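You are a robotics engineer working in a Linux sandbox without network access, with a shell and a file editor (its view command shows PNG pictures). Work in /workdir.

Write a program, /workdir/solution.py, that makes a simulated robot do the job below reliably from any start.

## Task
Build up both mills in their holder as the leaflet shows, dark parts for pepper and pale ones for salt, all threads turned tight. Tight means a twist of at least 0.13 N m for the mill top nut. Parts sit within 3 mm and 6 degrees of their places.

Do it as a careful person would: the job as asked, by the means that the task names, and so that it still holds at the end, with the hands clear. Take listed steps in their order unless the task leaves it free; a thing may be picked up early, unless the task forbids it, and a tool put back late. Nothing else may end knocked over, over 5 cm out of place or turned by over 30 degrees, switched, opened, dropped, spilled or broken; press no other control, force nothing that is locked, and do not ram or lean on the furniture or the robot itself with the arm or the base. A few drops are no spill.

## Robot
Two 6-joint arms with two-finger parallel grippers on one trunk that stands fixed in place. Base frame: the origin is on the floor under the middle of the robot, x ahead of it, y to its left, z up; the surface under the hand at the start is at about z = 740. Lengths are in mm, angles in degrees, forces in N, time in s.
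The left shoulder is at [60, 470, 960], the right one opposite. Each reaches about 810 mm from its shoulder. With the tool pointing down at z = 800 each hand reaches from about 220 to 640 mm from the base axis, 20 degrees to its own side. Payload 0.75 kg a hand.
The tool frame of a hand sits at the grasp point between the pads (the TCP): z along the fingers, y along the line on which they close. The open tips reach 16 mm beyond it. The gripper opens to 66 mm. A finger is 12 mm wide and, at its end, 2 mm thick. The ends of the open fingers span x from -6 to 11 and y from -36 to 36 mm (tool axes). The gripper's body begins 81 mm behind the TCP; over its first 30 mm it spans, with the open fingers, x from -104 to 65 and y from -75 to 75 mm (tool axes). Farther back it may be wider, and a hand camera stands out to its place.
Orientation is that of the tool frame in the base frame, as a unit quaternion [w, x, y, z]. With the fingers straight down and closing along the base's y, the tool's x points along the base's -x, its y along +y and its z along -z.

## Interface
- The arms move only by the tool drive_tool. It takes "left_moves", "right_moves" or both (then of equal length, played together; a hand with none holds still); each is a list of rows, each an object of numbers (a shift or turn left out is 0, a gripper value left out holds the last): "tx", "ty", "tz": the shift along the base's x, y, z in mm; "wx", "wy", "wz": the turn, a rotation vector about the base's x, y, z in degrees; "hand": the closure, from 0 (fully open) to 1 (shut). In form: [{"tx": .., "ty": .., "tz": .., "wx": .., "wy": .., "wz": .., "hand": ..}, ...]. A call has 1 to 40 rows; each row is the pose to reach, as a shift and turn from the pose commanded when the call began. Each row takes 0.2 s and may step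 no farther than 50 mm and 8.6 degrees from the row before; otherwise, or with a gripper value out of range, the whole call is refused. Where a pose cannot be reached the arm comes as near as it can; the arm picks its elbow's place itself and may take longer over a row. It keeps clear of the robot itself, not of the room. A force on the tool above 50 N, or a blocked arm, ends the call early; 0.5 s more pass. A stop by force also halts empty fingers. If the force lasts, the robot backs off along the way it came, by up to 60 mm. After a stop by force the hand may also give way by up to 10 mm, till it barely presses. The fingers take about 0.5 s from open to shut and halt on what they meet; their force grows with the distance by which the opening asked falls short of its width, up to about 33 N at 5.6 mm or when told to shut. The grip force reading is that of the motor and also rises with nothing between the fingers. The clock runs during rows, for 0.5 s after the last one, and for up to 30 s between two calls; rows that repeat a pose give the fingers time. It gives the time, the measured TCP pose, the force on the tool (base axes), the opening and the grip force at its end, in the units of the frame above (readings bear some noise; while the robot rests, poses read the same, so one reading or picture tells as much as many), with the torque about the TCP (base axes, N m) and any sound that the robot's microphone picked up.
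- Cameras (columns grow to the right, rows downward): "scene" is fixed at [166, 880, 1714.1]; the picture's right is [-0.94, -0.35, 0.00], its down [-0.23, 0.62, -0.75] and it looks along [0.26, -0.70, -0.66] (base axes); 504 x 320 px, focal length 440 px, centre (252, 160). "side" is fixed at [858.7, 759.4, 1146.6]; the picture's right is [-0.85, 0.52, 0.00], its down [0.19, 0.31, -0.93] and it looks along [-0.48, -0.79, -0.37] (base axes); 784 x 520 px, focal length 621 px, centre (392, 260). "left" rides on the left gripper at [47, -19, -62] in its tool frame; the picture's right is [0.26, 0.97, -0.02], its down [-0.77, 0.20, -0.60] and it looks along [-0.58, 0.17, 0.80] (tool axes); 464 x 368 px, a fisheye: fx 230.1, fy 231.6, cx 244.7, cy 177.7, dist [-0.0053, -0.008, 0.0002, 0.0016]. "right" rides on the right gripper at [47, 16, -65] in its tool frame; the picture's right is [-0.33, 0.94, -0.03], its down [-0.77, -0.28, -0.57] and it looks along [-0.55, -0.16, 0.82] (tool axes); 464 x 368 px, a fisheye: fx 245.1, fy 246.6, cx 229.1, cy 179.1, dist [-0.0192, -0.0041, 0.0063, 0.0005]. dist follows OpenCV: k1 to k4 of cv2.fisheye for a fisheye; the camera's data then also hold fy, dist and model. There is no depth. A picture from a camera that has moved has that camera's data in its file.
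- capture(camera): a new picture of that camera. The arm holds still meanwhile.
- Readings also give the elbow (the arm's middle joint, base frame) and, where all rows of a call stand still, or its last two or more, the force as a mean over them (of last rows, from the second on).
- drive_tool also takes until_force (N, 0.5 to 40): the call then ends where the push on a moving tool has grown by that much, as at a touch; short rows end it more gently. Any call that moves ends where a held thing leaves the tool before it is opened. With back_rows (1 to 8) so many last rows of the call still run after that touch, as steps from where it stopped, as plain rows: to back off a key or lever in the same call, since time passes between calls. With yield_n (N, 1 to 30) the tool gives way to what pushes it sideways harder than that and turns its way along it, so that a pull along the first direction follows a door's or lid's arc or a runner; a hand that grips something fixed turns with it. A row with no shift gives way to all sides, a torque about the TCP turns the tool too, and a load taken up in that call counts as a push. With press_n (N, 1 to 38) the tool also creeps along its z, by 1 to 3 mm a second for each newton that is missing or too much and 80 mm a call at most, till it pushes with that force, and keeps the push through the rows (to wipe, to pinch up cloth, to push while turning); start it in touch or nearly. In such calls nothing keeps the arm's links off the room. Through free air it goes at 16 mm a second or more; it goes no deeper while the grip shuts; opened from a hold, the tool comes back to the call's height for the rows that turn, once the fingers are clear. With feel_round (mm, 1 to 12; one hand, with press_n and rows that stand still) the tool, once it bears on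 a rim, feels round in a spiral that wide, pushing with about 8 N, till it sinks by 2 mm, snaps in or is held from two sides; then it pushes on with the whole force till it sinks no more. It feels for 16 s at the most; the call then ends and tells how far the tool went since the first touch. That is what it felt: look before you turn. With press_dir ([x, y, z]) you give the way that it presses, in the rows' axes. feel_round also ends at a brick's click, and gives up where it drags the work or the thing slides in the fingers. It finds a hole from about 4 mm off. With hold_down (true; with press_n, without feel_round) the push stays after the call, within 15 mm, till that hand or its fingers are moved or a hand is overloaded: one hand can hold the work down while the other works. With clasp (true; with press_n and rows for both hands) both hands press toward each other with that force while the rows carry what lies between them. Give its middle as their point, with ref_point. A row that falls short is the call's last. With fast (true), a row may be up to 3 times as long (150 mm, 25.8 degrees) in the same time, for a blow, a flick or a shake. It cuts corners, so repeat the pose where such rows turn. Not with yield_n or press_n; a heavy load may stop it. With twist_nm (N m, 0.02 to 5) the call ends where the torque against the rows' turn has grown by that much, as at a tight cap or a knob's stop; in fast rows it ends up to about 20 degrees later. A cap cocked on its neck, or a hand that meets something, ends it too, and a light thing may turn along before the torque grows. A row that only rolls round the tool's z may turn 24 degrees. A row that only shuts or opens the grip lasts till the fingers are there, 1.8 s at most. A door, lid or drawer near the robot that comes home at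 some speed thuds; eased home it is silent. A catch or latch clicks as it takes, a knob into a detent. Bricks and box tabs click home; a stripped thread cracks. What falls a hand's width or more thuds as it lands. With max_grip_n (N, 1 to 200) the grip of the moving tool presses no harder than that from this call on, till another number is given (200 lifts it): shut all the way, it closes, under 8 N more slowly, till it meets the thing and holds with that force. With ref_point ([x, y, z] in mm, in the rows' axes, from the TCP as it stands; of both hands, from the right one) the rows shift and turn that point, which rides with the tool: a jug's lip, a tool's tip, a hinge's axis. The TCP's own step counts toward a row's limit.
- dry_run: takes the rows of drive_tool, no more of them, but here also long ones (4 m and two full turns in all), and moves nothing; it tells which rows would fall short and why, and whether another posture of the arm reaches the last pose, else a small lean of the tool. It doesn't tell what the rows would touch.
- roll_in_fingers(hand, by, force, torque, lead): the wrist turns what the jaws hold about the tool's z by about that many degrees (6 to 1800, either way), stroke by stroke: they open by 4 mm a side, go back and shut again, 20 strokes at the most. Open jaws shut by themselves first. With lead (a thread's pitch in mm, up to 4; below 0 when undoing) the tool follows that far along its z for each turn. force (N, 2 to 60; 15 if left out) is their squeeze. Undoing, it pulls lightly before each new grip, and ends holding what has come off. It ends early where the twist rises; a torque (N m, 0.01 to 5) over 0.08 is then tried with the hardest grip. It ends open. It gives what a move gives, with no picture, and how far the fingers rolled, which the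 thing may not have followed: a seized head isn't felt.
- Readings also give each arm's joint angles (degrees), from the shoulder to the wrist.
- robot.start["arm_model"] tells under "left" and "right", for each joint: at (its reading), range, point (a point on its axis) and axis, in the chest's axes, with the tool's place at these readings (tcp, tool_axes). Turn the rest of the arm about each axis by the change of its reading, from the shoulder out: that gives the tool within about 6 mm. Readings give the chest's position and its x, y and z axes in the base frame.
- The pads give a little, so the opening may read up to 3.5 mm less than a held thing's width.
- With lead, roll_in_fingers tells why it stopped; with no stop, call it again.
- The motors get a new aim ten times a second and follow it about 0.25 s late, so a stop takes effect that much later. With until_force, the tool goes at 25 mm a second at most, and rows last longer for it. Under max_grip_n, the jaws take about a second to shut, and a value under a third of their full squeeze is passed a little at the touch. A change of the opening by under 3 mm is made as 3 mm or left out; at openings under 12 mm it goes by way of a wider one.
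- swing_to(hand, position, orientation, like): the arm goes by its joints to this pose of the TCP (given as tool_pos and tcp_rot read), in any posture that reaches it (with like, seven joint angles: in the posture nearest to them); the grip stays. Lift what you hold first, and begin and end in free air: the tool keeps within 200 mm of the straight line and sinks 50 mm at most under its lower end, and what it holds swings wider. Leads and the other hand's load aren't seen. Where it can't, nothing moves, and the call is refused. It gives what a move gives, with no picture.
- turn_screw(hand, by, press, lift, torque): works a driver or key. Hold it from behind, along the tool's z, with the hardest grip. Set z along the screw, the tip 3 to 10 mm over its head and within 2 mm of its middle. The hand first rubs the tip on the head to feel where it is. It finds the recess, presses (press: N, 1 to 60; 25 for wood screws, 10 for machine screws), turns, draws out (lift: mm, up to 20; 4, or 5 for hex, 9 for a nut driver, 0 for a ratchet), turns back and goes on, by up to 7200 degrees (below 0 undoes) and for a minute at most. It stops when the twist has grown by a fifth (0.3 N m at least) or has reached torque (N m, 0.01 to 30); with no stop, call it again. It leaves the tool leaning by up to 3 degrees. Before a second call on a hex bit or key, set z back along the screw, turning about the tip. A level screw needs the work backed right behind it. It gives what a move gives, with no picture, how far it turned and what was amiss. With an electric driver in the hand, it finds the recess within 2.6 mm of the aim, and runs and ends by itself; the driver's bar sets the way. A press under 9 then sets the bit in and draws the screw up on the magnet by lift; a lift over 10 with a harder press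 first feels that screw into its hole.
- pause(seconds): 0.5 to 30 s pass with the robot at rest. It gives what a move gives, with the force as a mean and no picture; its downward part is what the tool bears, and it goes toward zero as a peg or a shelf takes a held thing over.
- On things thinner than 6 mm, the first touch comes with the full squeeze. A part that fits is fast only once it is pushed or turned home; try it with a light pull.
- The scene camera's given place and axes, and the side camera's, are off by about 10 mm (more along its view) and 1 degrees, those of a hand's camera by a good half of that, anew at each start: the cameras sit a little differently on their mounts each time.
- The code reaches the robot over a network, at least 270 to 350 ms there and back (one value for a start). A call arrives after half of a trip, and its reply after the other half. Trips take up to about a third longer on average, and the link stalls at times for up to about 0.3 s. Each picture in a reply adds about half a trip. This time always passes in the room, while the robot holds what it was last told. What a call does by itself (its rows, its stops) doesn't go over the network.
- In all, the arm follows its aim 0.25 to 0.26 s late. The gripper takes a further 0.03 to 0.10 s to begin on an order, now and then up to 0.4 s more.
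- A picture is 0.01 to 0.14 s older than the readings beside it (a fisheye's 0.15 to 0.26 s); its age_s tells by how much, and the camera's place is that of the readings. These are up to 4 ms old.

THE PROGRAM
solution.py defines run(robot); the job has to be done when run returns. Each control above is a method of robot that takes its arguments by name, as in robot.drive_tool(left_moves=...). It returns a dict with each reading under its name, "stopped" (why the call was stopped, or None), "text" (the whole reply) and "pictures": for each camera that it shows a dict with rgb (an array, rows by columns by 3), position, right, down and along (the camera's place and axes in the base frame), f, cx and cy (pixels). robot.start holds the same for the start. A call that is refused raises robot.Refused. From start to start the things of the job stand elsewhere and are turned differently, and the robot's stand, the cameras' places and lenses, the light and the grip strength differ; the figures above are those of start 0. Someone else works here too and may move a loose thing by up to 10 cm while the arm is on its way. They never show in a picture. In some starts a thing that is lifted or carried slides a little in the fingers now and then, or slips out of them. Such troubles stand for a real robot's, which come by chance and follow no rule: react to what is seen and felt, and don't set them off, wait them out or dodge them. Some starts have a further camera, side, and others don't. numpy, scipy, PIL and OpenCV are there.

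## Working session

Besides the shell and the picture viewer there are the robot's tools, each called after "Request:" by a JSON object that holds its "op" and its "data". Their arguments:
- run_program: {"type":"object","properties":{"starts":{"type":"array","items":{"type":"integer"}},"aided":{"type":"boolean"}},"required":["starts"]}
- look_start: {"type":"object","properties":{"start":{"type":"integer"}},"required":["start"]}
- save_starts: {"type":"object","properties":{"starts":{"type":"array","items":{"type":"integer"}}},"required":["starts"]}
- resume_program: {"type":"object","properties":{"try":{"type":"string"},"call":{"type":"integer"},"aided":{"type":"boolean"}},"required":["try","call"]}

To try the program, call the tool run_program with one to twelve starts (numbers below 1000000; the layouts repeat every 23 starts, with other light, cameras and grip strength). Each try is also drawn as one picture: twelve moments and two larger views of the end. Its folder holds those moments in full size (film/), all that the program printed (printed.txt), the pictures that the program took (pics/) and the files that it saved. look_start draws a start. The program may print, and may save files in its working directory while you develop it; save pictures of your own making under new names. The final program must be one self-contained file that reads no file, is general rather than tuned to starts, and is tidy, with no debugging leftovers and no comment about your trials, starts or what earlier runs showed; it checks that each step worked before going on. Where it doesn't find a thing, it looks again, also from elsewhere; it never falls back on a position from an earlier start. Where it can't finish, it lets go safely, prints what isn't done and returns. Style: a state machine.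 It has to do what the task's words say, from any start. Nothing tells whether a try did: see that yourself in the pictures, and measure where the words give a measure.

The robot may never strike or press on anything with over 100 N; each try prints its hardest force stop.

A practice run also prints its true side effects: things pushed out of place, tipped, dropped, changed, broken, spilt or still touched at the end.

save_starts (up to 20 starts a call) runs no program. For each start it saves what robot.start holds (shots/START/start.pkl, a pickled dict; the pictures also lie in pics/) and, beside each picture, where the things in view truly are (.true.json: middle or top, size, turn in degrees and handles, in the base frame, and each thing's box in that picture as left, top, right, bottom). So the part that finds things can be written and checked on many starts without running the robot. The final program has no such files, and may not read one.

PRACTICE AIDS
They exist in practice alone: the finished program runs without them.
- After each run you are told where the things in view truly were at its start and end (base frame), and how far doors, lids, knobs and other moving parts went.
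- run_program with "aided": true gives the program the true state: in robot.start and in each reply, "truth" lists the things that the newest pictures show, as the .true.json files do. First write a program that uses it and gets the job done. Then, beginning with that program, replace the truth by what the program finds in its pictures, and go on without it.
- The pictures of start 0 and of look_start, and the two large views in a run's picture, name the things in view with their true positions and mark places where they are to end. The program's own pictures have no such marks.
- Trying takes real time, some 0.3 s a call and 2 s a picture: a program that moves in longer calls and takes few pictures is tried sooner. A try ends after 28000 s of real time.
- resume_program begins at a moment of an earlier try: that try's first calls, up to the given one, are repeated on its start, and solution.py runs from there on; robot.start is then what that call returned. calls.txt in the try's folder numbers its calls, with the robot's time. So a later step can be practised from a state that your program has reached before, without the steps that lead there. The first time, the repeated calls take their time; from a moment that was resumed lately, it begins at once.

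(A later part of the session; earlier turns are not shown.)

View /workdir/view/a.png

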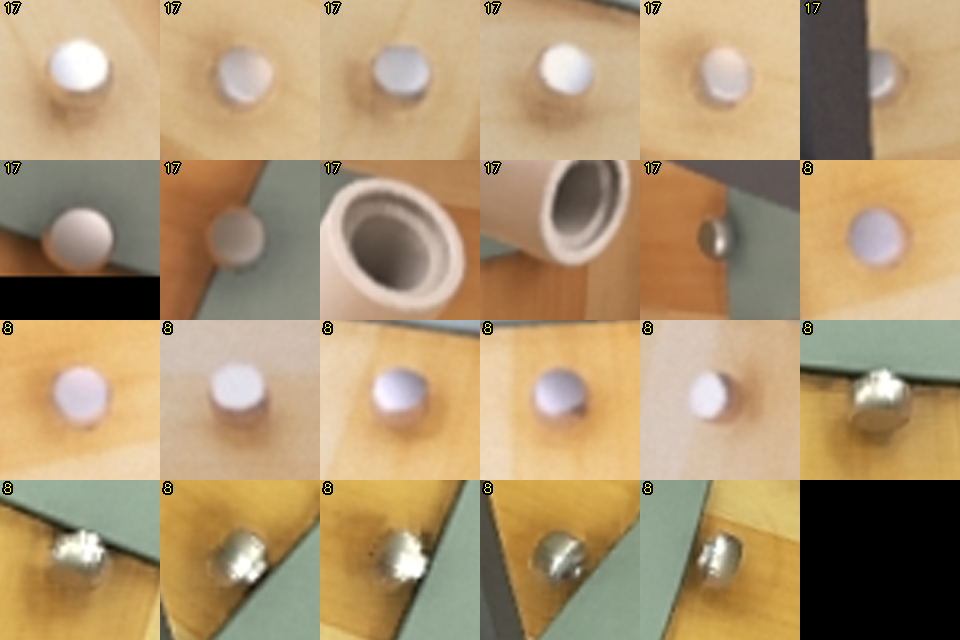

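```bash
cd /workdir && wc src/*.py && cat src/a_geometry.py src/b_view.py
```

```text
  130   665  5111 src/a_geometry.py
  108   606  5250 src/b_view.py
   75   527  4044 src/c_calibrate.py
  246  1608 12590 src/d_shapes.py
  193  1401 10779 src/e_find.py
  147   891  7344 src/f_arm.py
  213  1611 11542 src/g_plan.py
  499  3206 26790 src/h_job.py
    7    13   110 src/i_run.py
 1618 10528 83560 total
import collections
import copy
import itertools

import cv2
import numpy as np
from scipy.spatial.transform import Rotation

X, Y, Z = np.eye(3)
STEPS = ("shaft", "ring", "spring", "body", "guide", "head", "nut")
SHADED = ("shaft", "ring", "body", "head")
SQUAT = ("ring", "guide", "head")
MILLS = ("pepper", "salt")
TABLE = 740.0  # nominal height; the true one is measured


# ---------------------------------------------------------------- geometry

def norm(v):
    return np.linalg.norm(v, axis=-1)


def unit(v):
    return v / (norm(v)[..., None] + 1e-12)


def turn(vector):
    """Rotation matrix of a rotation vector in degrees."""
    return cv2.Rodrigues(np.radians(np.asarray(vector, float)))[0]


def turn_vector(matrix):
    return np.degrees(Rotation.from_matrix(matrix).as_rotvec())


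def angle(a, b):
    return np.degrees(np.arccos(np.clip(unit(a) @ unit(b), -1, 1)))


def turn_onto(a, b):
    """The smallest rotation that takes direction a to direction b."""
    axis = np.cross(a, b)
    return turn(angle(a, b) * (unit(axis) if norm(axis) > 1e-8 else X))


def wrap(degrees, period=360):
    return (degrees + period / 2) % period - period / 2


def bearing(v):
    return np.degrees(np.arctan2(v[..., 1], v[..., 0]))


def heading(degrees):
    a = np.radians(degrees)
    return np.stack([np.cos(a), np.sin(a), 0 * a], -1)


def attitude(azimuth, pitch, roll=0):
    """Tool axes: fingers down, then pitched toward the azimuth, then rolled."""
    return turn(azimuth * Z) @ turn((180 - pitch) * Y) @ turn(roll * Z)


def sample(image, uv):
    """Bilinear lookup of an array of pixel positions, however it is shaped."""
    flat = np.ascontiguousarray(uv, np.float32).reshape(-1, 2)
    rows = np.pad(flat, ((0, 256 - len(flat) % 256), (0, 0))).reshape(-1, 256, 2)
    out = cv2.remap(image, rows, None, cv2.INTER_LINEAR)
    return out.reshape((-1,) + image.shape[2:])[:len(flat)].reshape(uv.shape[:-1] + image.shape[2:])


# -------------------------------------------------------------- kinematics

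class Chain:
    """One arm's six joints, with the errors of their readings and of the camera's mount."""
    UPPER, FORE, HAND, BEND = 305.85, 300.0, 200.0, 11.225
    LOW = np.array([-170, -100, 20, -168, 14, -168])
    HIGH = np.array([170, 66, 172, 168, 120, 168])

    def __init__(self, side):
        self.side = side
        self.sign = 1 if side == "right" else -1
        self.shoulder = np.array([60, -470 * self.sign, 960.0])
        self.errors = np.zeros(15)

    def forward(self, q):
        """The tool's pose as the robot reads it."""
        base = turn(self.sign * q[0] * Z)
        fore = base @ turn((q[1] + q[2]) * Y)
        axes = fore @ turn(self.sign * q[3] * Z) @ turn(q[4] * Y) @ turn(self.sign * q[5] * Z)
        upper = base @ turn((q[1] + self.BEND) * Y)
        return self.shoulder + self.UPPER * upper[:, 2] + self.FORE * fore[:, 2] + self.HAND * axes[:, 2], axes

    def inverse(self, point, axes):
        """Joint angles for a pose as the robot reads it; out of reach, the elbow is straight."""
        wrist = point - self.HAND * axes[:, 2] - self.shoulder
        elbow = np.arccos(min(1, (wrist @ wrist - self.UPPER ** 2 - self.FORE ** 2) / (2 * self.UPPER * self.FORE)))
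        lean = (np.arctan2(norm(wrist[:2]), wrist[2])
                - np.arctan2(self.FORE * np.sin(elbow), self.UPPER + self.FORE * np.cos(elbow)))
        q1, q2 = np.degrees(lean) - self.BEND, np.degrees(elbow) + self.BEND
        m = (turn(bearing(wrist) * Z) @ turn((q1 + q2) * Y)).T @ axes
        return np.array([self.sign * bearing(wrist), q1, q2, self.sign * bearing(m[:, 2]),
                         angle(m[2], Z), self.sign * bearing(m[2] * [-1, 1, 1])])

    def pose(self, q):
        """Where the tool truly is at these readings."""
        point, axes = self.forward(q + self.errors[:6])
        return point + self.errors[6:9], axes

    def solve(self, point, axes):
        """The readings at which the tool truly has this pose."""
        return self.inverse(point - self.errors[6:9], axes) - self.errors[:6]

    def slack(self, q):
        """Degrees left to the nearest joint limit or singular posture."""
        return min((q - self.LOW).min(), (self.HIGH - q).min())

    def within_reach(self, point, axes, reach=598):
        """Joint angles for a pose, drawn in toward the shoulder if the arm is too short for it."""
        wrist = point - self.HAND * axes[:, 2] - self.shoulder
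        spare = np.sqrt(max(reach ** 2 - wrist[2] ** 2, 1e4)) - norm(wrist[:2])
        return self.solve(point + min(spare, 0) * heading(bearing(wrist)), axes)

    def between(self, start, end, step, degrees):
        """Joint angles from start (left out) to end, with the tool's steps kept this small."""
        poses = [self.forward(q) for q in np.linspace(start, end, 7)]
        need = max(max(norm(a[0] - b[0]) / step, norm(turn_vector(a[1] @ b[1].T)) / degrees)
                   for a, b in zip(poses, poses[1:]))
        count = int(max(6 * need, abs(end - start).max() / 12)) + 1
        return list(np.linspace(start, end, count + 1)[1:])


# ---------------------------------------------------------------- pictures

# Corners of a finger in the tool frame: x, inner and outer y (from the pad), z.
FINGER = np.array([(-1, 0, 5, 15.5), (7, 0, 5, 15.5), (24, 8, 18, -42), (-21, 5, 24, -50),
                   (29, 8, 26, -48), (31, 6, 19, -58), (23, 3, 21, -80), (-14, 5, 20, -80)])


class View:
    """A fisheye picture, with its camera's pose."""

    def __init__(self, picture, chain, mount, gap):
        self.rgb = np.asarray(picture["rgb"], np.uint8)
        self.focal = np.array([picture["f"], picture["fy"]])
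        self.middle = np.array([picture["cx"], picture["cy"]]) - 0.5
        self.lens = np.r_[np.asarray(picture["dist"])[::-1], 1]
        self.chain, self.mount, self.gap = chain, mount, gap
        axes = camera_axes(picture) @ mount[1].T
        self.q = chain.inverse(picture["position"] - axes @ mount[0], axes)
        self.place()
        self.clear = self.clear_pixels()
        self.wood = np.zeros(3)
        self.wood = self.wood_colour()
        dx, dy = (cv2.Scharr(self.tones(), -1, i, 1 - i, scale=1 / 32) for i in (1, 0))
        self.tensor = np.stack([(dx * dx).mean(2), (dx * dy).mean(2), (dy * dy).mean(2)], -1)

    def tones(self):
        return cv2.GaussianBlur(np.sqrt(self.rgb + np.float32(20)) * 20, (0, 0), 0.6)

    def place(self):
        """Take up the arm's present calibration."""
        self.tool, self.tool_axes = self.chain.pose(self.q)
        self.eye = self.tool + self.tool_axes @ (self.mount[0] + self.chain.errors[12:])
        self.axes = self.tool_axes @ turn(self.chain.errors[9:12]) @ self.mount[1]

    def from_tool(self):
        """The same view, placed in the tool frame."""
        view = copy.copy(self)
        view.eye, view.axes = (self.eye - self.tool) @ self.tool_axes, self.tool_axes.T @ self.axes
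        return view

    def past(self, held):
        """The same view, without the pixels of a part (in the tool frame) that the hand holds."""
        view = copy.copy(self)
        outline = cv2.convexHull(self.from_tool().project(held.world(held.shape.skin * 1.1)).astype(np.int32))
        view.clear = cv2.fillPoly(self.clear.copy(), [outline], 0)
        return view

    def project(self, points):
        local = (points - self.eye) @ self.axes
        off = np.hypot(local[..., 0], local[..., 1]) + 1e-9
        theta = np.minimum(np.arctan2(off, local[..., 2]), 1.6)
        return self.middle + self.focal * local[..., :2] * (theta * np.polyval(self.lens, theta ** 2) / off)[..., None]

    def clear_pixels(self):
        """Mask of the pixels that the lens covers and the fingers don't."""
        mask = np.zeros(self.rgb.shape[:2], np.uint8)
        cv2.circle(mask, tuple(self.middle.round().astype(int)), int(self.focal[0] * 1.01), 1, -1)
        for side, piece in itertools.product((-1, 1), (FINGER[:4], FINGER[2:])):
            corners = np.array([(x, side * (self.gap / 2 + y), z) for x, *faces, z in piece for y in faces])
            local = (self.tool + corners @ self.tool_axes.T - self.eye) @ self.axes
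            toward = turn_onto(Z, unit(unit(local).mean(0)))
            flat = local @ toward
            hull = cv2.convexHull((flat[:, :2] / np.maximum(flat[:, 2:], 0.1)).astype(np.float32), returnPoints=False)
            ring = local[hull[:, 0]]
            outline = np.linspace(ring, np.roll(ring, -1, 0), 8, axis=1).reshape(-1, 3)
            cv2.fillPoly(mask, [self.project(self.eye + outline @ self.axes.T).round().astype(np.int32)], 0)
        return cv2.erode(mask, np.ones((7, 7)), borderValue=0)

    def colours(self, uv):
        """Lightness, warmth and greenness at these pixels, each against the table's wood."""
        r, g, b = np.moveaxis(np.log(sample(cv2.blur(self.rgb, (2, 2)), uv + 0.5) + np.float32(12)), -1, 0)
        return np.stack([(r + g + b) / 3, r - b, g - (r + b) / 2], -1) - self.wood

    def wood_colour(self):
        points = floor_grid(TABLE, 10)[2:52, 6:-8]
        points = points[self.sees(points)]
        if len(points) < 20:
            return np.array([5.2, 0.4, 0])
        seen = self.colours(self.project(points))
        seen = seen[seen[:, 0] >= np.percentile(seen[:, 0], 80) - 0.4]
        return np.median(seen[seen[:, 1] >= np.percentile(seen[:, 1], 90) - 0.15], 0)

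    def sees(self, points):
        return sample(self.clear, self.project(points)) > 0

    def edge_strength(self, uv, normal):
        """Contrast across the normal, less the contrast along the edge."""
        xx, xy, yy = np.moveaxis(sample(self.tensor, uv), -1, 0)
        nx, ny = normal[..., 0], normal[..., 1]
        across = np.maximum(xx * nx * nx + 2 * xy * nx * ny + yy * ny * ny, 0)
        return np.sqrt(across), np.sqrt(np.maximum(xx + yy - across, 0))


def camera_axes(picture):
    u, _, v = np.linalg.svd(np.array([picture["right"], picture["down"], picture["along"]], float).T)
    return u @ v


def read_pose(reply, side):
    w, x, y, z = reply[side + "_tcp_rot"]
    return np.array(reply[side + "_tool_pos"], float), Rotation.from_quat([x, y, z, w]).as_matrix()


def read_mount(reply, picture, side):
    point, axes = read_pose(reply, side)
    return (picture["position"] - point) @ axes, axes.T @ camera_axes(picture)
```

```bash
cd /workdir && cat src/c_calibrate.py src/d_shapes.py
```

```text
# -------------------------------------------------------- self-calibration

def floor_grid(height, pitch):
    """Points over the work area at one height, rows along x and columns along y."""
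    x, y = np.arange(180, 860, pitch), np.arange(-660, 600, pitch)
    return np.stack(np.broadcast_arrays(x[:, None], y, height), -1)


def table_features(view, table):
    """Features of the picture laid flat on the table: places, rays in the camera's axes, descriptors."""
    points = floor_grid(table, 1.25)
    uv = view.project(points)
    mask = sample(view.clear, uv) * (norm(points - view.eye) < 2 * (view.eye[2] - table)).astype(np.float32)
    grey = sample(np.log(view.rgb @ np.float32([0.2, 0.35, 0.45]) + 10), uv)
    grey -= cv2.GaussianBlur(grey * mask, (0, 0), 10) / (cv2.GaussianBlur(mask, (0, 0), 10) + 1e-4)
    grey = np.uint8(np.clip(128 + 33 * np.arcsinh(grey / 0.03) * mask, 0, 255))
    sift = cv2.SIFT_create(1200, contrastThreshold=0.02, edgeThreshold=8, enable_precise_upscale=True)
    found = sift.detect(grey, cv2.erode(np.uint8(mask), np.ones((9, 9))))
    found, descriptors = sift.compute(grey, [cv2.KeyPoint(*k.pt, k.size, 0, 0, k.octave)
                                             for k in {k.pt: k for k in found}.values() if k.size < 10])
    if len(found) < 2:
        return None
    places = points[0, 0] + 1.25 * np.array([(k.pt[1], k.pt[0], 0) for k in found])
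    return places, unit(places - view.eye) @ view.axes, descriptors


def match_features(features):
    pairs, rays = [], []
    for (i, a), (j, b) in itertools.combinations([f for f in enumerate(features) if f[1]], 2):
        distance = (a[2] ** 2).sum(1)[:, None] + (b[2] ** 2).sum(1) - 2 * a[2] @ b[2].T
        best, (first, second) = distance.argmin(1), np.partition(distance, 1, axis=1)[:, :2].T
        good = ((first < 0.5 * second) & (first < 5e4) & (distance.argmin(0)[best] == np.arange(len(best)))
                & (norm(a[0] - b[0][best]) < 130))
        if good.sum() >= 8:
            pairs += [(i, j)] * good.sum()
            rays.append(np.stack([a[1][good], b[1][best[good]]], 1))
    return np.array(pairs), np.concatenate(rays or [np.zeros((0, 2, 3))])


def calibrate(chains, views, table):
    """Find the joints' and cameras' errors and the table's height from points seen in several views.

    Returns the height and how many matches agree with the result.
    """
    pairs, rays = match_features([table_features(view, table) for view in views])
    if len(pairs) < 200:
        return table, 0
    spread = np.r_[np.tile([1, 1, 1, 2, 2, 3, 6, 6, 6, 0.5, 0.5, 0.5, 6, 6, 6], 2), 1e4]

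    def misfit(x):
        """For each match, in pixels: how far its rays miss each other, and the table."""
        chains[0].errors, chains[1].errors = x[:15], x[15:30]
        for view in views:
            view.place()
        eyes = np.array([view.eye for view in views])[pairs]
        a, b = np.einsum("nkij,nkj->kni", np.array([view.axes for view in views])[pairs], rays)
        base = eyes[:, 1] - eyes[:, 0]
        miss = (np.cross(a, b) * base).sum(1) / np.hypot(norm(np.cross(a, base)), norm(np.cross(b, base)))
        landed = eyes[:, 0] + a * ((x[30] - eyes[:, 0, 2]) / a[:, 2])[:, None]
        rise = (unit(landed - eyes[:, 1]) * unit(np.cross(np.cross(b, base), b))).sum(1)
        return 240 * np.stack([miss, 0.7 * rise])

    x = np.r_[chains[0].errors, chains[1].errors, table]
    for scale in (30, 12, 5, 2, 1, 0.6, 0.5):
        now = misfit(x)
        slope = np.stack([(misfit(x + step) - now) * 100 for step in np.eye(31) / 100], -1)
        flat, change = slope.reshape(-1, 31), np.zeros(31)
        for _ in range(8):
            weight = np.cumprod(1 / (1 + ((now + slope @ change) / (2 * scale)) ** 2) ** 2, 0).ravel() / scale ** 2 / 10
            change = -np.linalg.solve(flat.T * weight @ flat + np.diag(spread ** -2.0),
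                                      flat.T @ (weight * now.ravel()) + x / spread ** 2)
        x = x + change
    return x[30], int((abs(misfit(x)) < 1).all(0).sum())


# ------------------------------------------------------------------ shapes

class Turned:
    """A solid of revolution, from its half section: (radius, height) up the outside, then down the bore."""

    def __init__(self, *section):
        self.section = np.array(section, float)
        self.radius, self.height = self.section.max(0)
        self.section[:, 1] -= self.height / 2
        self.sides = np.roll(self.section, -1, 0) - self.section
        self.normals = unit(self.sides)[:, ::-1] * [1, -1]
        self.sharp = (self.normals * np.roll(self.normals, 1, 0)).sum(1) < 0.8
        solid = np.zeros((int(self.height * 8), int(self.radius * 8)), np.uint8)
        cv2.fillPoly(solid, [np.int32(np.array(section) * 8)], 1)
        self.solid = cv2.erode(solid, np.ones((4, 4)))
        i, share = spread_over(np.ceil(norm(self.sides) / 3).astype(int) * (self.normals[:, 0] > -0.1))
        at = self.section[i] + share[:, None] * self.sides[i]
        i, share = spread_over(np.ceil(at[:, 0] * 1.5).astype(int))
        self.skin = heading(360 * share) * at[i, :1] + Z * at[i, 1:]

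    def depth(self, axis):
        """How far it reaches below its middle when its axis points this way."""
        return (self.section @ [norm(axis[:2]), -axis[2]]).max()

    def contour(self, eye, spacing):
        """Points and tangents of the outline and rims that show from the eye, all in the solid's frame."""
        toward, far = bearing(eye), np.hypot(eye[0], eye[1]) + 1e-6
        (r, z), (nr, nz) = self.section.T, self.normals.T
        count = np.ceil(2 * np.pi * r / spacing).astype(int)
        i, share = spread_over(count)
        facing = [nr[k] * (far * np.cos(2 * np.pi * share) - r[i]) + nz[k] * (eye[2] - z[i]) > 0 for k in (i, i - 1)]
        shows = np.where(self.sharp[i], facing[0] | facing[1], facing[0] != facing[1])
        i, out = i[shows], heading(toward + 360 * share[shows])
        points, tangents = [out * r[i, None] + Z * z[i, None]], [out[:, [1, 0, 2]] * [-1, 1, 0]]
        graze = (r - nz * (eye[2] - z) / (nr + 1e-9)) / far
        i, share = spread_over(np.round(norm(self.sides) / spacing).astype(int) * ((abs(graze) < 1) & (nr > 0)))
        at = self.section[i] + share[:, None] * self.sides[i]
        for way in (-1, 1):
            out = heading(toward + way * np.degrees(np.arccos(graze[i])))
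            points.append(out * at[:, :1] + Z * at[:, 1:])
            tangents.append(unit(out * self.sides[i, :1] + Z * self.sides[i, 1:]))
        points, tangents = np.concatenate(points), np.concatenate(tangents)
        shows = ~self.hides(points, eye)
        return points[shows], tangents[shows]

    def hides(self, points, eye):
        way = unit(eye - points)
        reach = np.hypot(self.radius, self.height / 2)
        nearest = -(points * way).sum(1)
        along = np.linspace(np.maximum(nearest - reach, 1), np.maximum(nearest + reach, 1), 24, axis=1)
        ray = points[:, None] + way[:, None] * along[..., None]
        return sample(self.solid, 8 * np.stack([norm(ray[..., :2]), ray[..., 2] + self.height / 2], -1)).any(1)


def spread_over(counts):
    """For so many even samples on each item: the item's number and the share of the way along it."""
    item = np.repeat(np.arange(len(counts)), counts)
    return item, (np.arange(len(item)) - (np.cumsum(counts) - counts)[item] + 0.5) / counts[item]


def along_lines(starts, ends, spacing):
    """Points and tangents on straight edges."""
    i, share = spread_over(np.ceil(norm(ends - starts) / spacing).astype(int))
    return starts[i] + share[:, None] * (ends - starts)[i], unit(ends - starts)[i]


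class Keyed(Turned):
    """A turned solid that is six-sided between two heights: a shaft's foot, or the socket for it."""

    def __init__(self, corner, low, high, *section):
        super().__init__(*section)
        self.corner, self.high = corner, high - self.height / 2
        ring = corner * heading(np.arange(30, 360, 60)) + (low - self.height / 2) * Z
        self.lines = np.r_[ring, ring], np.r_[np.roll(ring, 1, 0), ring + (high - low) * Z]

    def contour(self, eye, spacing):
        points, tangents = super().contour(eye, spacing)
        keep = (norm(points[:, :2]) > self.corner) | (points[:, 2] > self.high + 0.1)
        flats = np.array(along_lines(*self.lines, spacing))
        return np.concatenate([(points[keep], tangents[keep]), flats[:, ~self.hides(flats[0], eye)]], 1)


class HolderShape:
    """The plate with its two cups; the frame's origin is under the plate."""
    radius, height = 111, 28.6
    CUP = Keyed(11.1, 7.1, 7.1, (30.5, 0), (30.5, 14.5), (26.9, 14.5), (25.1, 12.9), (25.1, 7.1), (0, 7.1), (0, 0))
    CUPS = {"pepper": np.array([-52.3, 5.5, 21.35]), "salt": np.array([52.3, 5.5, 21.35])}
    PLATE = np.array([(100, 47.6, 12), (-100, 47.6, 12), (-100, -47.6, 12), (100, -47.6, 12)])

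    def __init__(self):
        self.skin = np.concatenate([self.rim(3)[0]] + [cup + self.CUP.skin for cup in self.CUPS.values()])

    def rim(self, spacing):
        return along_lines(self.PLATE, np.roll(self.PLATE, 1, 0), spacing)

    def contour(self, eye, spacing):
        pieces = [self.rim(spacing)]
        for cup in self.CUPS.values():
            points, tangents = self.CUP.contour(eye - cup, spacing)
            pieces.append((points + cup, tangents))
        points, tangents = np.concatenate(pieces, 1)
        shows = ~self.hides(points, eye)
        return points[shows], tangents[shows]

    def hides(self, points, eye):
        return np.any([self.CUP.hides(points - cup, eye - cup) for cup in self.CUPS.values()], 0)


SHAPES = {
    "holder": HolderShape(),
    "cup": HolderShape.CUP,
    "shaft": Keyed(10.5, 0, 6.8, (0, 0), (9.3, 0), (9.3, 6.8), (12.2, 6.8), (5.8, 20.6), (2.6, 20.6),
                   (2.6, 150.9), (0, 150.9)),
    "ring": Turned((16.5, 0), (16.5, 13), (16, 15.2), (8.8, 15.2), (14.2, 0)),
    "spring": Turned((5.5, 0), (5.5, 26.5), (4, 26.5), (4, 0)),
    "body": Turned((23.7, 0), (23.9, 22), (21, 45), (21, 60), (23.8, 85), (23.4, 100),
                   (19.5, 100), (19.2, 94), (14.1, 94), (14.1, 20), (17.3, 16), (17.9, 0)),
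    "guide": Turned((17.8, 0.3), (17.8, 4.7), (8.2, 4.7), (8.2, 14), (7.4, 16.2), (3.1, 16.2), (3.1, 1.6), (4.6, 0)),
    "head": Turned((22.8, 0), (23.4, 7), (23.4, 16), (23, 22), (20.4, 29.2), (3.3, 34.3), (3.3, 18), (9, 13), (9.3, 0)),
    "nut": Turned((6.5, 0), (11.9, 5), (11.9, 12.5), (9.5, 16.7), (7.2, 17.6), (0, 17.6), (0, 10), (2.5, 10),
                  (2.5, 1.5), (4, 0)),
}
DRUMS = {"shaft": [(12, 22), (2.5, 150.9)], "guide": [(17.8, 4.7), (8.2, 16.2)]}


def outside(excess):
    """Distance from a box, given how far a point lies beyond each pair of its faces."""
    return norm(np.maximum(excess, 0)) + np.minimum(excess.max(-1), 0)


class Thing:
    """Something that was seen: its middle, its axes and how well the pictures bear it out."""

    def __init__(self, kind, middle, axes, scale):
        self.kind, self.shape, self.scale = kind, SHAPES[kind], scale
        self.middle, self.axes = np.array(middle, float), axes
        self.shade, self.margin = None, 0.0
        self.buried = 13 if kind == "shaft" else -np.inf

    @property
    def axis(self):
        return self.axes[:, 2]

    @property
    def tilt(self):
        return angle(self.axis, Z)

    @property
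    def floor(self):
        return self.middle[2] - self.scale * self.shape.depth(self.axis)

    def at(self, height):
        """The point of its axis that lies so far over its base."""
        return self.world((height - self.shape.height / 2) * Z)

    def distance(self, points):
        """How far points are from its outside; below zero within."""
        local = self.local(points)
        if self.kind == "holder":
            parts = [outside(abs(local - 6 * Z) - [100, 47.6, 6.5])]
            drums = [(local - cup + 7.25 * Z, 30.5, 14.5) for cup in self.shape.CUPS.values()]
        else:
            parts, local = [], local + self.shape.height / 2 * Z
            drums = [(local, *drum) for drum in DRUMS.get(self.kind, [(self.shape.radius, self.shape.height)])]
        parts += [outside(np.stack([norm(p[..., :2]) - r, abs(p[..., 2] - h / 2) - h / 2], -1)) for p, r, h in drums]
        return self.scale * np.min(parts, 0)

    def moved(self, point, axes):
        """A copy, taken from the frame with this pose into the frame around it."""
        other = copy.copy(self)
        other.middle, other.axes = point + axes @ self.middle, axes @ self.axes
        return other

    def local(self, points):
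        return (points - self.middle) @ self.axes / self.scale

    def world(self, points):
        return self.middle + self.scale * points @ self.axes.T

    def colour(self, views):
        """The median colour of its skin in the views, against the table's wood; of a shaft, that of its cone."""
        skin = self.shape.skin
        if self.kind == "shaft":
            skin = skin[(abs(skin[:, 2] + 57) < 4) & (norm(skin[:, :2]) > 4)]
        seen = [np.zeros((1, 3))]
        for view in views:
            points = self.world(skin[~self.shape.hides(skin, self.local(view.eye))])
            seen.append(view.colours(view.project(points[view.sees(points)])))
        return np.median(np.concatenate(seen), 0)

    def edges(self, view, spacing, others=()):
        """Its edges in a view: points, pixels, normals, and how the edges shift as the points move."""
        points, tangents = self.shape.contour(self.local(view.eye), spacing * norm(view.eye - self.middle) / 240)
        points, tangents = self.world(points), tangents @ self.axes.T
        shows = view.sees(points) & (self.local(points)[:, 2] > self.buried - self.shape.height / 2)
        for other in others:
            shows &= ~other.shape.hides(other.local(points), other.local(view.eye))
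        points, tangents = points[shows], tangents[shows]
        across = unit(np.cross(points - view.eye, tangents))
        uv, ahead, aside = view.project(np.stack([points, points + 0.1 * tangents, points + 0.1 * across]))
        normal = unit(ahead - uv)[:, ::-1] * [1, -1]
        return points, uv, normal, across * 10 * ((aside - uv) * normal).sum(1)[:, None]


def edge_peaks(view, uv, normal, reach):
    """Edges on either side of expected ones: their offsets in pixels and their weights from 0 to 1."""
    steps = np.arange(-reach - 1, reach + 2)
    across, along = view.edge_strength(uv[:, None] + steps[:, None] * normal[:, None], normal[:, None])
    before, here, after = across[:, :-2], across[:, 1:-1], across[:, 2:]
    offset = steps[1:-1] + np.clip(0.5 * (after - before) / np.maximum(2 * here - before - after, 1e-3), -0.5, 0.5)
    strength = np.maximum(here - 1.5 * along[:, 1:-1], 0) ** 2 * (here > before) * (here >= after)
    return offset, strength / (strength + 9)


def fit(thing, views, shift=10.0, tilt=10.0, stretch=0.0, spin=0.0, blurs=(4, 2, 1, 0.6), others=(), pivot=None):
    """Move the thing till its edges lie on those in the views.

    shift (mm, along its own axes), tilt and spin (degrees) and stretch tell how far it may be off;
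    pivot is the height on its axis that it tilts about.
    """
    spread = np.r_[np.ones(3) * shift, np.radians([tilt, tilt, spin]), stretch] + 1e-6
    total = np.zeros(7)
    pivot = thing.shape.height / 2 if pivot is None else pivot
    for blur in blurs:
        rows, peaks = [], []
        for view in views:
            points, uv, normal, gain = thing.edges(view, max(2, blur), others)
            arm = points - thing.at(pivot)
            rows.append(np.c_[gain @ thing.axes, np.cross(arm, gain) @ thing.axes, (arm * gain).sum(1)])
            peaks.append(edge_peaks(view, uv, normal, max(5, int(2.5 * blur + 1))))
        slope, (offset, weight) = np.concatenate(rows), np.concatenate(peaks, 1)
        change = np.zeros(7)
        for _ in range(8):
            near = weight * np.exp(-0.5 * ((offset - (slope @ change)[:, None]) / blur) ** 2)
            share = near / (near.sum(1, keepdims=True) + 0.3) / blur ** 2 / 6
            information = slope.T * share.sum(1) @ slope + np.diag(spread ** -2.0)
            change = np.linalg.solve(information, slope.T @ (share * offset).sum(1) - total / spread ** 2)
        total += change
        place = thing.at(pivot) + thing.axes @ change[:3]
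        thing.axes = thing.axes @ turn(np.degrees(change[3:6]))
        thing.middle = thing.middle + place - thing.at(pivot)
        thing.scale *= 1 + change[6]
    thing.margin = (near.sum() - weight.mean(1).sum() * 2.5 * blur) / (len(near) + 10)
    return thing
```

```bash
cd /workdir && cat src/e_find.py src/f_arm.py
```

```text
# ---------------------------------------------------------- finding things

class EdgeVolume:
    """The views' edges averaged on a stack of levels: only at its true height does an edge stay sharp."""
    PITCH, RISE, LEVELS = 1.5, 3.0, 44

    def __init__(self, views, table):
        self.table, self.points = table, floor_grid(table, self.PITCH)
        size = self.points.shape[1::-1]
        total = np.zeros((self.LEVELS,) + size[::-1] + (4,), np.float32)
        for view in views:
            high = view.eye[2] - table
            half = int(1.4 * high / self.PITCH)
            rays = np.dstack([*np.indices((2 * half + 1,) * 2) - half, np.full((2 * half + 1,) * 2, -high / self.PITCH)])
            uv = view.project(view.eye + rays)
            flat = sample(view.tones(), uv)
            slope = cv2.Scharr(flat, -1, 0, 1, scale=1 / 32) + 1j * cv2.Scharr(flat, -1, 1, 0, scale=1 / 32)
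            edge = -(slope ** 2).mean(2) / ((abs(slope) ** 2).mean(2) + 25)
            upright = (edge * np.exp(-2j * np.radians(bearing(rays)))).real
            weight = sample(view.clear, uv) * np.clip(-5 * unit(rays)[..., 2] - 2.9, 0, 1)
            layers = np.float32(np.dstack([edge.real, edge.imag, upright, np.ones_like(upright)]) * weight[..., None])
            x, y, _ = (view.eye - self.points[0, 0]) / self.PITCH
            for level in range(min(self.LEVELS, int(0.7 * high / self.RISE))):
                k = 1 - level * self.RISE / high
                total[level] += cv2.warpAffine(layers, np.array([[k, 0, y - k * half], [0, k, x - k * half]]), size)
        total[..., :3] /= total[..., 3:] + 1
        self.level_edges = np.ascontiguousarray(np.moveaxis(total[..., :2], -1, 1))
        self.upright_edges = cv2.GaussianBlur(np.sort(total[12:, ..., 2], 0)[:20].mean(0), (0, 0), 1.2)

    def peaks(self, score, most):
        peak = score == cv2.dilate(score, np.ones((13, 13)))
        return np.argwhere(peak)[np.argsort(-score[peak])[:most]]

    def rods(self, most):
        return [self.points[i, j] for i, j in self.peaks(self.upright_edges, most)]

    def search(self, shape, scale, poses, most):
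        """The likeliest (middle, axes) of a shape that may lie in any of these (height, axes)."""
        rows, columns = self.points.shape[:2]
        best, which = np.zeros((rows, columns), np.float32), np.zeros((rows, columns), int)
        for number, (height, axes) in enumerate(poses):
            points, tangents = np.concatenate([shape.contour((300 * Z + 110 * heading(a)) @ axes, 4 + shape.radius / 2)
                                               for a in (0, 120, 240)], 1) @ axes.T
            cells = np.round((scale * points + height * Z) / [self.PITCH, self.PITCH, self.RISE]).astype(int)
            score = np.zeros_like(best)
            for (i, j, level), way in zip(cells, (tangents[:, 0] + 1j * tangents[:, 1]) ** 2 / len(cells)):
                cos, sin = self.level_edges[np.clip(level, 0, self.LEVELS - 1), :,
                                            max(i, 0):rows + min(i, 0), max(j, 0):columns + min(j, 0)]
                score[max(-i, 0):rows - max(i, 0), max(-j, 0):columns - max(j, 0)] += cv2.addWeighted(
                    cos, way.real, sin, way.imag, 0)
            which[score > best] = number
            best = np.maximum(best, score)
        return [(self.points[i, j] + poses[which[i, j]][0] * Z, poses[which[i, j]][1]) for i, j in self.peaks(best, most)]


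def nearest_views(views, point, most=8):
    return sorted((view for view in views if view.sees(point) and norm(view.eye - point) < 480),
                  key=lambda view: norm(view.eye - point))[:most]


def find_holder(volume, views, before, filled):
    """The holder, from a pair of its cups or from where it was before; its size gives the size of all parts."""
    cups = [middle for middle, _ in volume.search(HolderShape.CUP, 1.01, [(21.5, np.eye(3))], 8)]
    guesses, found = [copy.copy(before)] if before else [], []
    for pepper, salt in itertools.permutations(cups, 2):
        scale, axes = norm(salt - pepper) / 104.6, turn(bearing(salt - pepper) * Z)
        if 0.9 < scale < 1.12 and (not filled or axes[:, 0] @ before.axes[:, 0] > 0):
            guesses.append(Thing("holder", (pepper + salt) / 2 - axes @ [0, 5.5, 21.5], axes, before.scale if before else scale))
    for holder in guesses:
        near = nearest_views(views, holder.middle, 14)
        if near:
            found.append(fit(holder, near, 3, 0, stretch=0 if before else 0.02, spin=2))
    return max((holder for holder in found if holder.margin > 0.13), key=lambda holder: holder.margin, default=None)


# The edge margin that a well seen part of each kind has.
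TYPICAL = {"shaft": 0.28, "ring": 0.33, "spring": 0.22, "body": 0.24, "guide": 0.3, "head": 0.42, "nut": 0.36}


def glitter(spring, views):
    """How much busier the pictures are along a spring than beside it; its outline alone is faint."""
    scores = []
    for view in views:
        aside = np.outer([-3, 0, 3, -13, -11, 11, 13], unit(np.cross(spring.axis, spring.middle - view.eye)))
        points = np.linspace(spring.at(3), spring.at(25), 12)[:, None] + aside
        uv = view.project(points)
        across, _ = view.edge_strength(uv, unit(uv[:, 2:3] - uv[:, :1])[..., ::-1] * [1, -1])
        busy = across ** 2 / (across ** 2 + 25) * view.sees(points)
        scores.append(busy[:, :3].mean() - busy[:, 3:].mean())
    return np.mean(scores)


def coils(spring, views):
    """How plainly the stripes of a spring's coils show in close views from the side, up to about 1."""
    heights, scores = np.linspace(-8, 12, 60)[:, None], []
    for view in views:
        front = 5.2 * heading(bearing(spring.local(view.eye)) + np.arange(-50, 51, 20))
        tones = np.diff(sample(view.tones().mean(2), view.project(spring.world(front[:, None] + heights * Z)))) * np.hanning(59)
        scores.append((abs(tones @ np.exp(2j * np.pi * heights[1:] / 3.1)) ** 2).sum() / (tones ** 2 + 0.3).sum() / 20)
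    return np.mean(scores)


def judge(thing, views, table):
    """How sure a fitted part is, about 1 at best; it also gets its shade."""
    light, warm, green = thing.colour(views)
    if thing.kind in SHADED:
        thing.shade = "salt" if light > {"ring": -0.06, "head": -0.38}.get(thing.kind, -0.3) else "pepper"
    sure = thing.margin / TYPICAL[thing.kind] * min(1, 0.4 + 0.15 * len(views))
    if (warm + green > -0.04) != (thing.kind == "guide") and thing.kind not in ("body", "head"):
        sure *= 0.4
    if thing.kind == "spring":
        sure = min(sure, 1) * max(0, glitter(thing, views) - 0.1) / 0.3
    if thing.kind == "shaft":
        longer = thing.moved(45 * thing.axis, np.eye(3))
        longer.buried = 112
        sure -= 2 * max(0, fit(longer, views, 0, 0, blurs=(0.6,)).margin)
    afloat = max(0, abs(thing.floor - table - 4) - (12 if thing.tilt > 40 else 6.5))
    return sure - 0.1 * afloat - 0.004 * max(0, thing.middle[0] - 720) - 0.1 * (thing.tilt > 40)


def guesses_at(volume, kind, scale, fallen):
    """Guesses at parts of one kind, standing or else lying any way."""
    shape = SHAPES[kind]
    ways = [np.eye(3)]
    if fallen:
        tilts = {"shaft": [94], "body": [72, 90, 108], "guide": [20, 128], "head": [20, 90, 165]}.get(kind, [20, 90])
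        ways = [turn(tilt * heading(a)) for tilt in tilts for a in np.arange(0, 360, min(30, 500 / shape.height))]
        ways.append(turn(180 * X))
    if kind == "shaft" and not fallen:
        guesses = [(foot + (base + 75.5) * scale * Z, ways[0]) for foot in volume.rods(12) for base in (0, 7.7)]
    else:
        poses = [(scale * shape.depth(axes[:, 2]) + base, axes) for axes in ways for base in (0, 4, 8)]
        guesses = volume.search(shape, scale, poses, 25 if shape.radius < 12 else 12)
    if fallen:
        guesses += [(middle, axes @ turn(180 * X)) for middle, axes in guesses]
    return [Thing(kind, middle, axes, scale) for middle, axes in guesses if kind != "spring" or axes[2, 2] > axes[0, 2] - 0.1]


def weigh(guesses, views, table):
    """Fit these guesses to the nearest views: (how sure, part) for each."""
    for guess in guesses:
        near = nearest_views(views, guess.middle)
        if len(near) > 1:
            tilt = 12 if guess.tilt > 10 or guess.kind in SQUAT else 3
            thing = fit(Thing(guess.kind, guess.middle, guess.axes, guess.scale), near, 4, tilt, blurs=(3, 2, 1.4, 1, 0.6))
            if thing.tilt < min(20, 140 / thing.shape.radius):
                thing = fit(Thing(thing.kind, thing.middle, np.eye(3), thing.scale), near, 2, 0, blurs=(1, 0.6))
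            yield judge(thing, near, table), thing


def overlap(a, b):
    return min(a.distance(b.world(b.shape.skin)).min(), a.distance(b.middle)) < -4


def find_parts(volume, views, wanted, known, before, misses):
    """The wanted parts (kind, shade) that are seen beside the known things; one counts less where a grip missed it."""
    pool, doubtful = list(weigh(before, views, volume.table)), wanted

    def rank(entry):
        sure, thing = entry
        return 0.3 * sum(miss.kind == thing.kind and norm(miss.middle - thing.middle) < 15 for miss in misses) - sure

    for fallen in (False, True):
        for kind in {kind for kind, _ in doubtful}:
            pool += weigh(guesses_at(volume, kind, known[0].scale, fallen), views, volume.table)
        found, missing, doubtful = [], list(wanted), list(wanted)
        for sure, thing in sorted(pool, key=rank):
            name = thing.kind, thing.shade
            if sure > 0.3 and name in missing and not any(overlap(other, thing) for other in known + found):
                thing.sure = sure
                found.append(thing)
                missing.remove(name)
                if sure > 0.6:
                    doubtful.remove(name)
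    return found


def find_cover(views, table):
    """Points of the table that grey boards cover, and points in the space over the red stand, which has posts."""
    points = floor_grid(table + 4, 8)
    red = np.ma.array([view.colours(view.project(points)) @ [0, 0.5, -1] for view in views],
                      mask=[~view.sees(points) | (norm(points - view.eye) > 480) for view in views])
    red = np.ma.median(red, 0).filled(0)
    board, wood = np.percentile(red[:65, 20:-15], [5, 60])
    boards = points[cv2.morphologyEx(np.uint8(red < 0.6 * board + 0.4 * wood), cv2.MORPH_OPEN, np.ones((3, 3))) > 0]
    stand = points[::2, ::2][cv2.erode(np.uint8(red > wood + 0.25), np.ones((5, 5)))[::2, ::2] > 0]
    return boards, np.concatenate([stand + height * Z for height in range(20, 240, 40)])


def best_fit(guesses, views, *spread, **options):
    return max((fit(copy.copy(guess), views, *spread, **options) for guess in guesses), key=lambda thing: thing.margin)


# -------------------------------------------------------------------- arms

class Trouble(Exception):
    """A step didn't work out; the state machine looks again and retries."""


class Arm:
    """Drives one arm along joint paths and keeps track of what it was last told."""

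    def __init__(self, robot, side):
        self.robot, self.side, self.chain = robot, side, Chain(side)
        self.mount = read_mount(robot.start, robot.start["pictures"][side], side)
        # How far each joint comes to rest from its command, after falling and after rising.
        self.friction = np.array([[0.1, 2.0, 1.0, 0.2, 0.2, 0.15], [-0.1, 0.3, 0.15, -0.2, -0.15, -0.15]])
        self.home = self.chain.solve(np.array([280, -370 * self.chain.sign, 1000]), attitude(25 * self.chain.sign, 0))
        self.note(robot.start)
        self.command = self.q

    def note(self, reply):
        self.reply = reply
        self.q = self.chain.inverse(*read_pose(reply, self.side))
        self.gap = reply[self.side + "_finger_gap"]

    @property
    def pose(self):
        return self.chain.pose(self.q)

    def where(self, local):
        point, axes = self.pose
        return point + axes @ local

    def lag(self, q):
        """The friction's lags in a posture; those of the shoulder grow with its load."""
        lever = 306 * np.sin(np.radians(q[1] + Chain.BEND)) + 180 * np.sin(np.radians(q[1] + q[2]))
        return self.friction * [1, (40 + max(lever, 120)) / 410, 1, 1, 1, 1]

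    def rise(self, height):
        """Go up to this height by an absolute order, so that the command is known again."""
        point, axes = self.pose
        self.command = self.chain.within_reach(np.r_[point[:2], max(point[2], height)], axes)
        point, axes = self.chain.forward(self.command)
        x, y, z, w = Rotation.from_matrix(axes).as_quat().tolist()
        self.note(self.robot.swing_to(hand=self.side, position=point.tolist(), orientation=[w, x, y, z],
                                      like=np.insert(self.command, 2, 0).tolist()))

    def drive(self, path, gap=None, **options):
        """Command a list of joint angles, one for each row; False where a twist that was asked for ends it."""
        for first in range(0, len(path), 20):
            point, axes = self.chain.forward(self.command)
            rows = []
            for q in path[first:first + 20]:
                to_point, to_axes = self.chain.forward(q)
                shift = np.r_[to_point - point, turn_vector(to_axes @ axes.T)].round(4).tolist()
                rows.append(dict(zip(("tx", "ty", "tz", "wx", "wy", "wz"), shift)))
                if gap is not None:
                    rows[-1]["hand"] = float(np.clip(1 - gap / 66, 0, 1))
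            self.note(self.robot.drive_tool(**{self.side + "_moves": rows}, **options))
            stopped = self.reply["stopped"]
            self.command = self.q if stopped else q
            if stopped and "torque grew" in stopped:
                return False
            if stopped or "out of reach" in self.reply["text"]:
                raise Trouble(stopped or "a pose was out of reach")
        return True

    def follow(self, waypoints, gap=None, step=30, resting=0.0):
        """Pass through joint waypoints, allowing for friction; a resting hand keeps bearing on what is under it."""
        path, last = [self.command], self.q
        for q in waypoints:
            rising = np.clip(0.5 + 2 * (q - last), resting, 1)
            path += self.chain.between(path[-1], q - (self.lag(q) * [1 - rising, rising]).sum(0), step, 7.8)
            last = q
        self.drive(path[1:] + path[-1:], gap)

    def straight(self, point, axes, step=20):
        start = self.pose[0]
        points = np.linspace(start, point, int(norm(point - start) / step) + 3)[1:]
        self.follow([self.chain.within_reach(p, axes, 604) for p in points])

    def nudge(self, local, way, steps):
        """Move a point of the tool by the command: rows of a shift (x, y, z) and a turn about the vertical.

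        The wrist makes the shifts across the way, so that the shoulder and the elbow needn't reverse.
        """
        point, axes = self.chain.forward(self.command)
        aside, lever = heading(self.chain.sign * self.q[0] + 90), local + Chain.HAND * Z
        path = []
        for step in steps:
            swing = np.linalg.solve(np.c_[way, aside, np.cross(aside, axes @ lever)], step[:3])[2]
            turned = turn(step[3] * Z + np.degrees(swing) * aside) @ axes
            path.append(self.chain.inverse(point + step[:3] + (axes - turned) @ local, turned))
        return path

    def slack(self, rises):
        """How far the command must go before friction lets the shoulder and the elbow rise, or else fall."""
        falling, rising = self.q - self.command - self.lag(self.q)
        return np.where(rises, np.maximum(rising - 0.1, 0), np.minimum(falling + 0.1, 0)) * [0, 1, 1, 0, 0, 0]

    def advance(self, local, goal, way, stops, leeway=3.0):
        """Bring a point of the tool along a line to the goal, correcting at stops so far before it.

        Returns False as soon as something holds it back by more than the leeway.
        """
        ahead, rose = (goal - self.where(local)) @ way, None
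        for number, stop in enumerate(stops):
            error = goal - ahead * way - self.where(local)
            shift = (ahead - stop) * way + error * np.clip(norm(error) / 3, 0.6, 0.9)
            path = self.nudge(local, way, np.linspace(0, np.r_[shift, 0], int(norm(shift) / 6) + 2)[1:])
            rises = self.nudge(local, way, [np.r_[way, 0]])[0] > self.command
            self.drive(path + self.slack(rises) * (rises != rose))
            ahead, rose = stop, rises
            if (goal - self.where(local)) @ way > stop + leeway + 3 * (number == 0):
                return False
        return True

    def feel_in(self, local, goal, tries=14):
        """Lower a point of the tool to the goal. Where it is held up, jiggle it ever more widely, bearing lightly."""
        height = ordered = self.where(local)[2]
        stuck = 0
        while stuck < (tries if height > goal[2] + 2.5 else 1) and ordered > goal[2] - 0.5:
            error = goal - self.where(local)
            height = min(height, goal[2] - error[2])
            steps = [np.r_[0.4 * error[:2], height - 2.6 - ordered, 0]]
            if height - ordered > 2:
                stuck += 1
                size = 0.5 + 0.14 * stuck
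                steps[:0] = [steps[0] + size * np.r_[heading(a), 2.5 * (-1) ** stuck] for a in range(0, 361, 90)]
            self.drive(self.nudge(local, -Z, steps))
            ordered = height - 2.6

    def roll(self, by, step=22, **options):
        """Turn the last joint alone, about the tool's z, by so much or as far as it goes."""
        end = np.r_[self.command[:5], np.clip(self.command[5] + self.chain.sign * by, -168, 168)]
        return self.drive(np.linspace(self.command, end, int(abs(end - self.command)[5] / step) + 2)[1:], **options)

    @property
    def twist(self):
        return self.reply[self.side + "_moment"][2]

    def fingers(self, gap):
        self.drive([self.command] * 2, gap)

    def look(self):
        picture = self.robot.capture(camera=self.side)["pictures"][self.side]
        return View(picture, self.chain, self.mount, self.gap)
```

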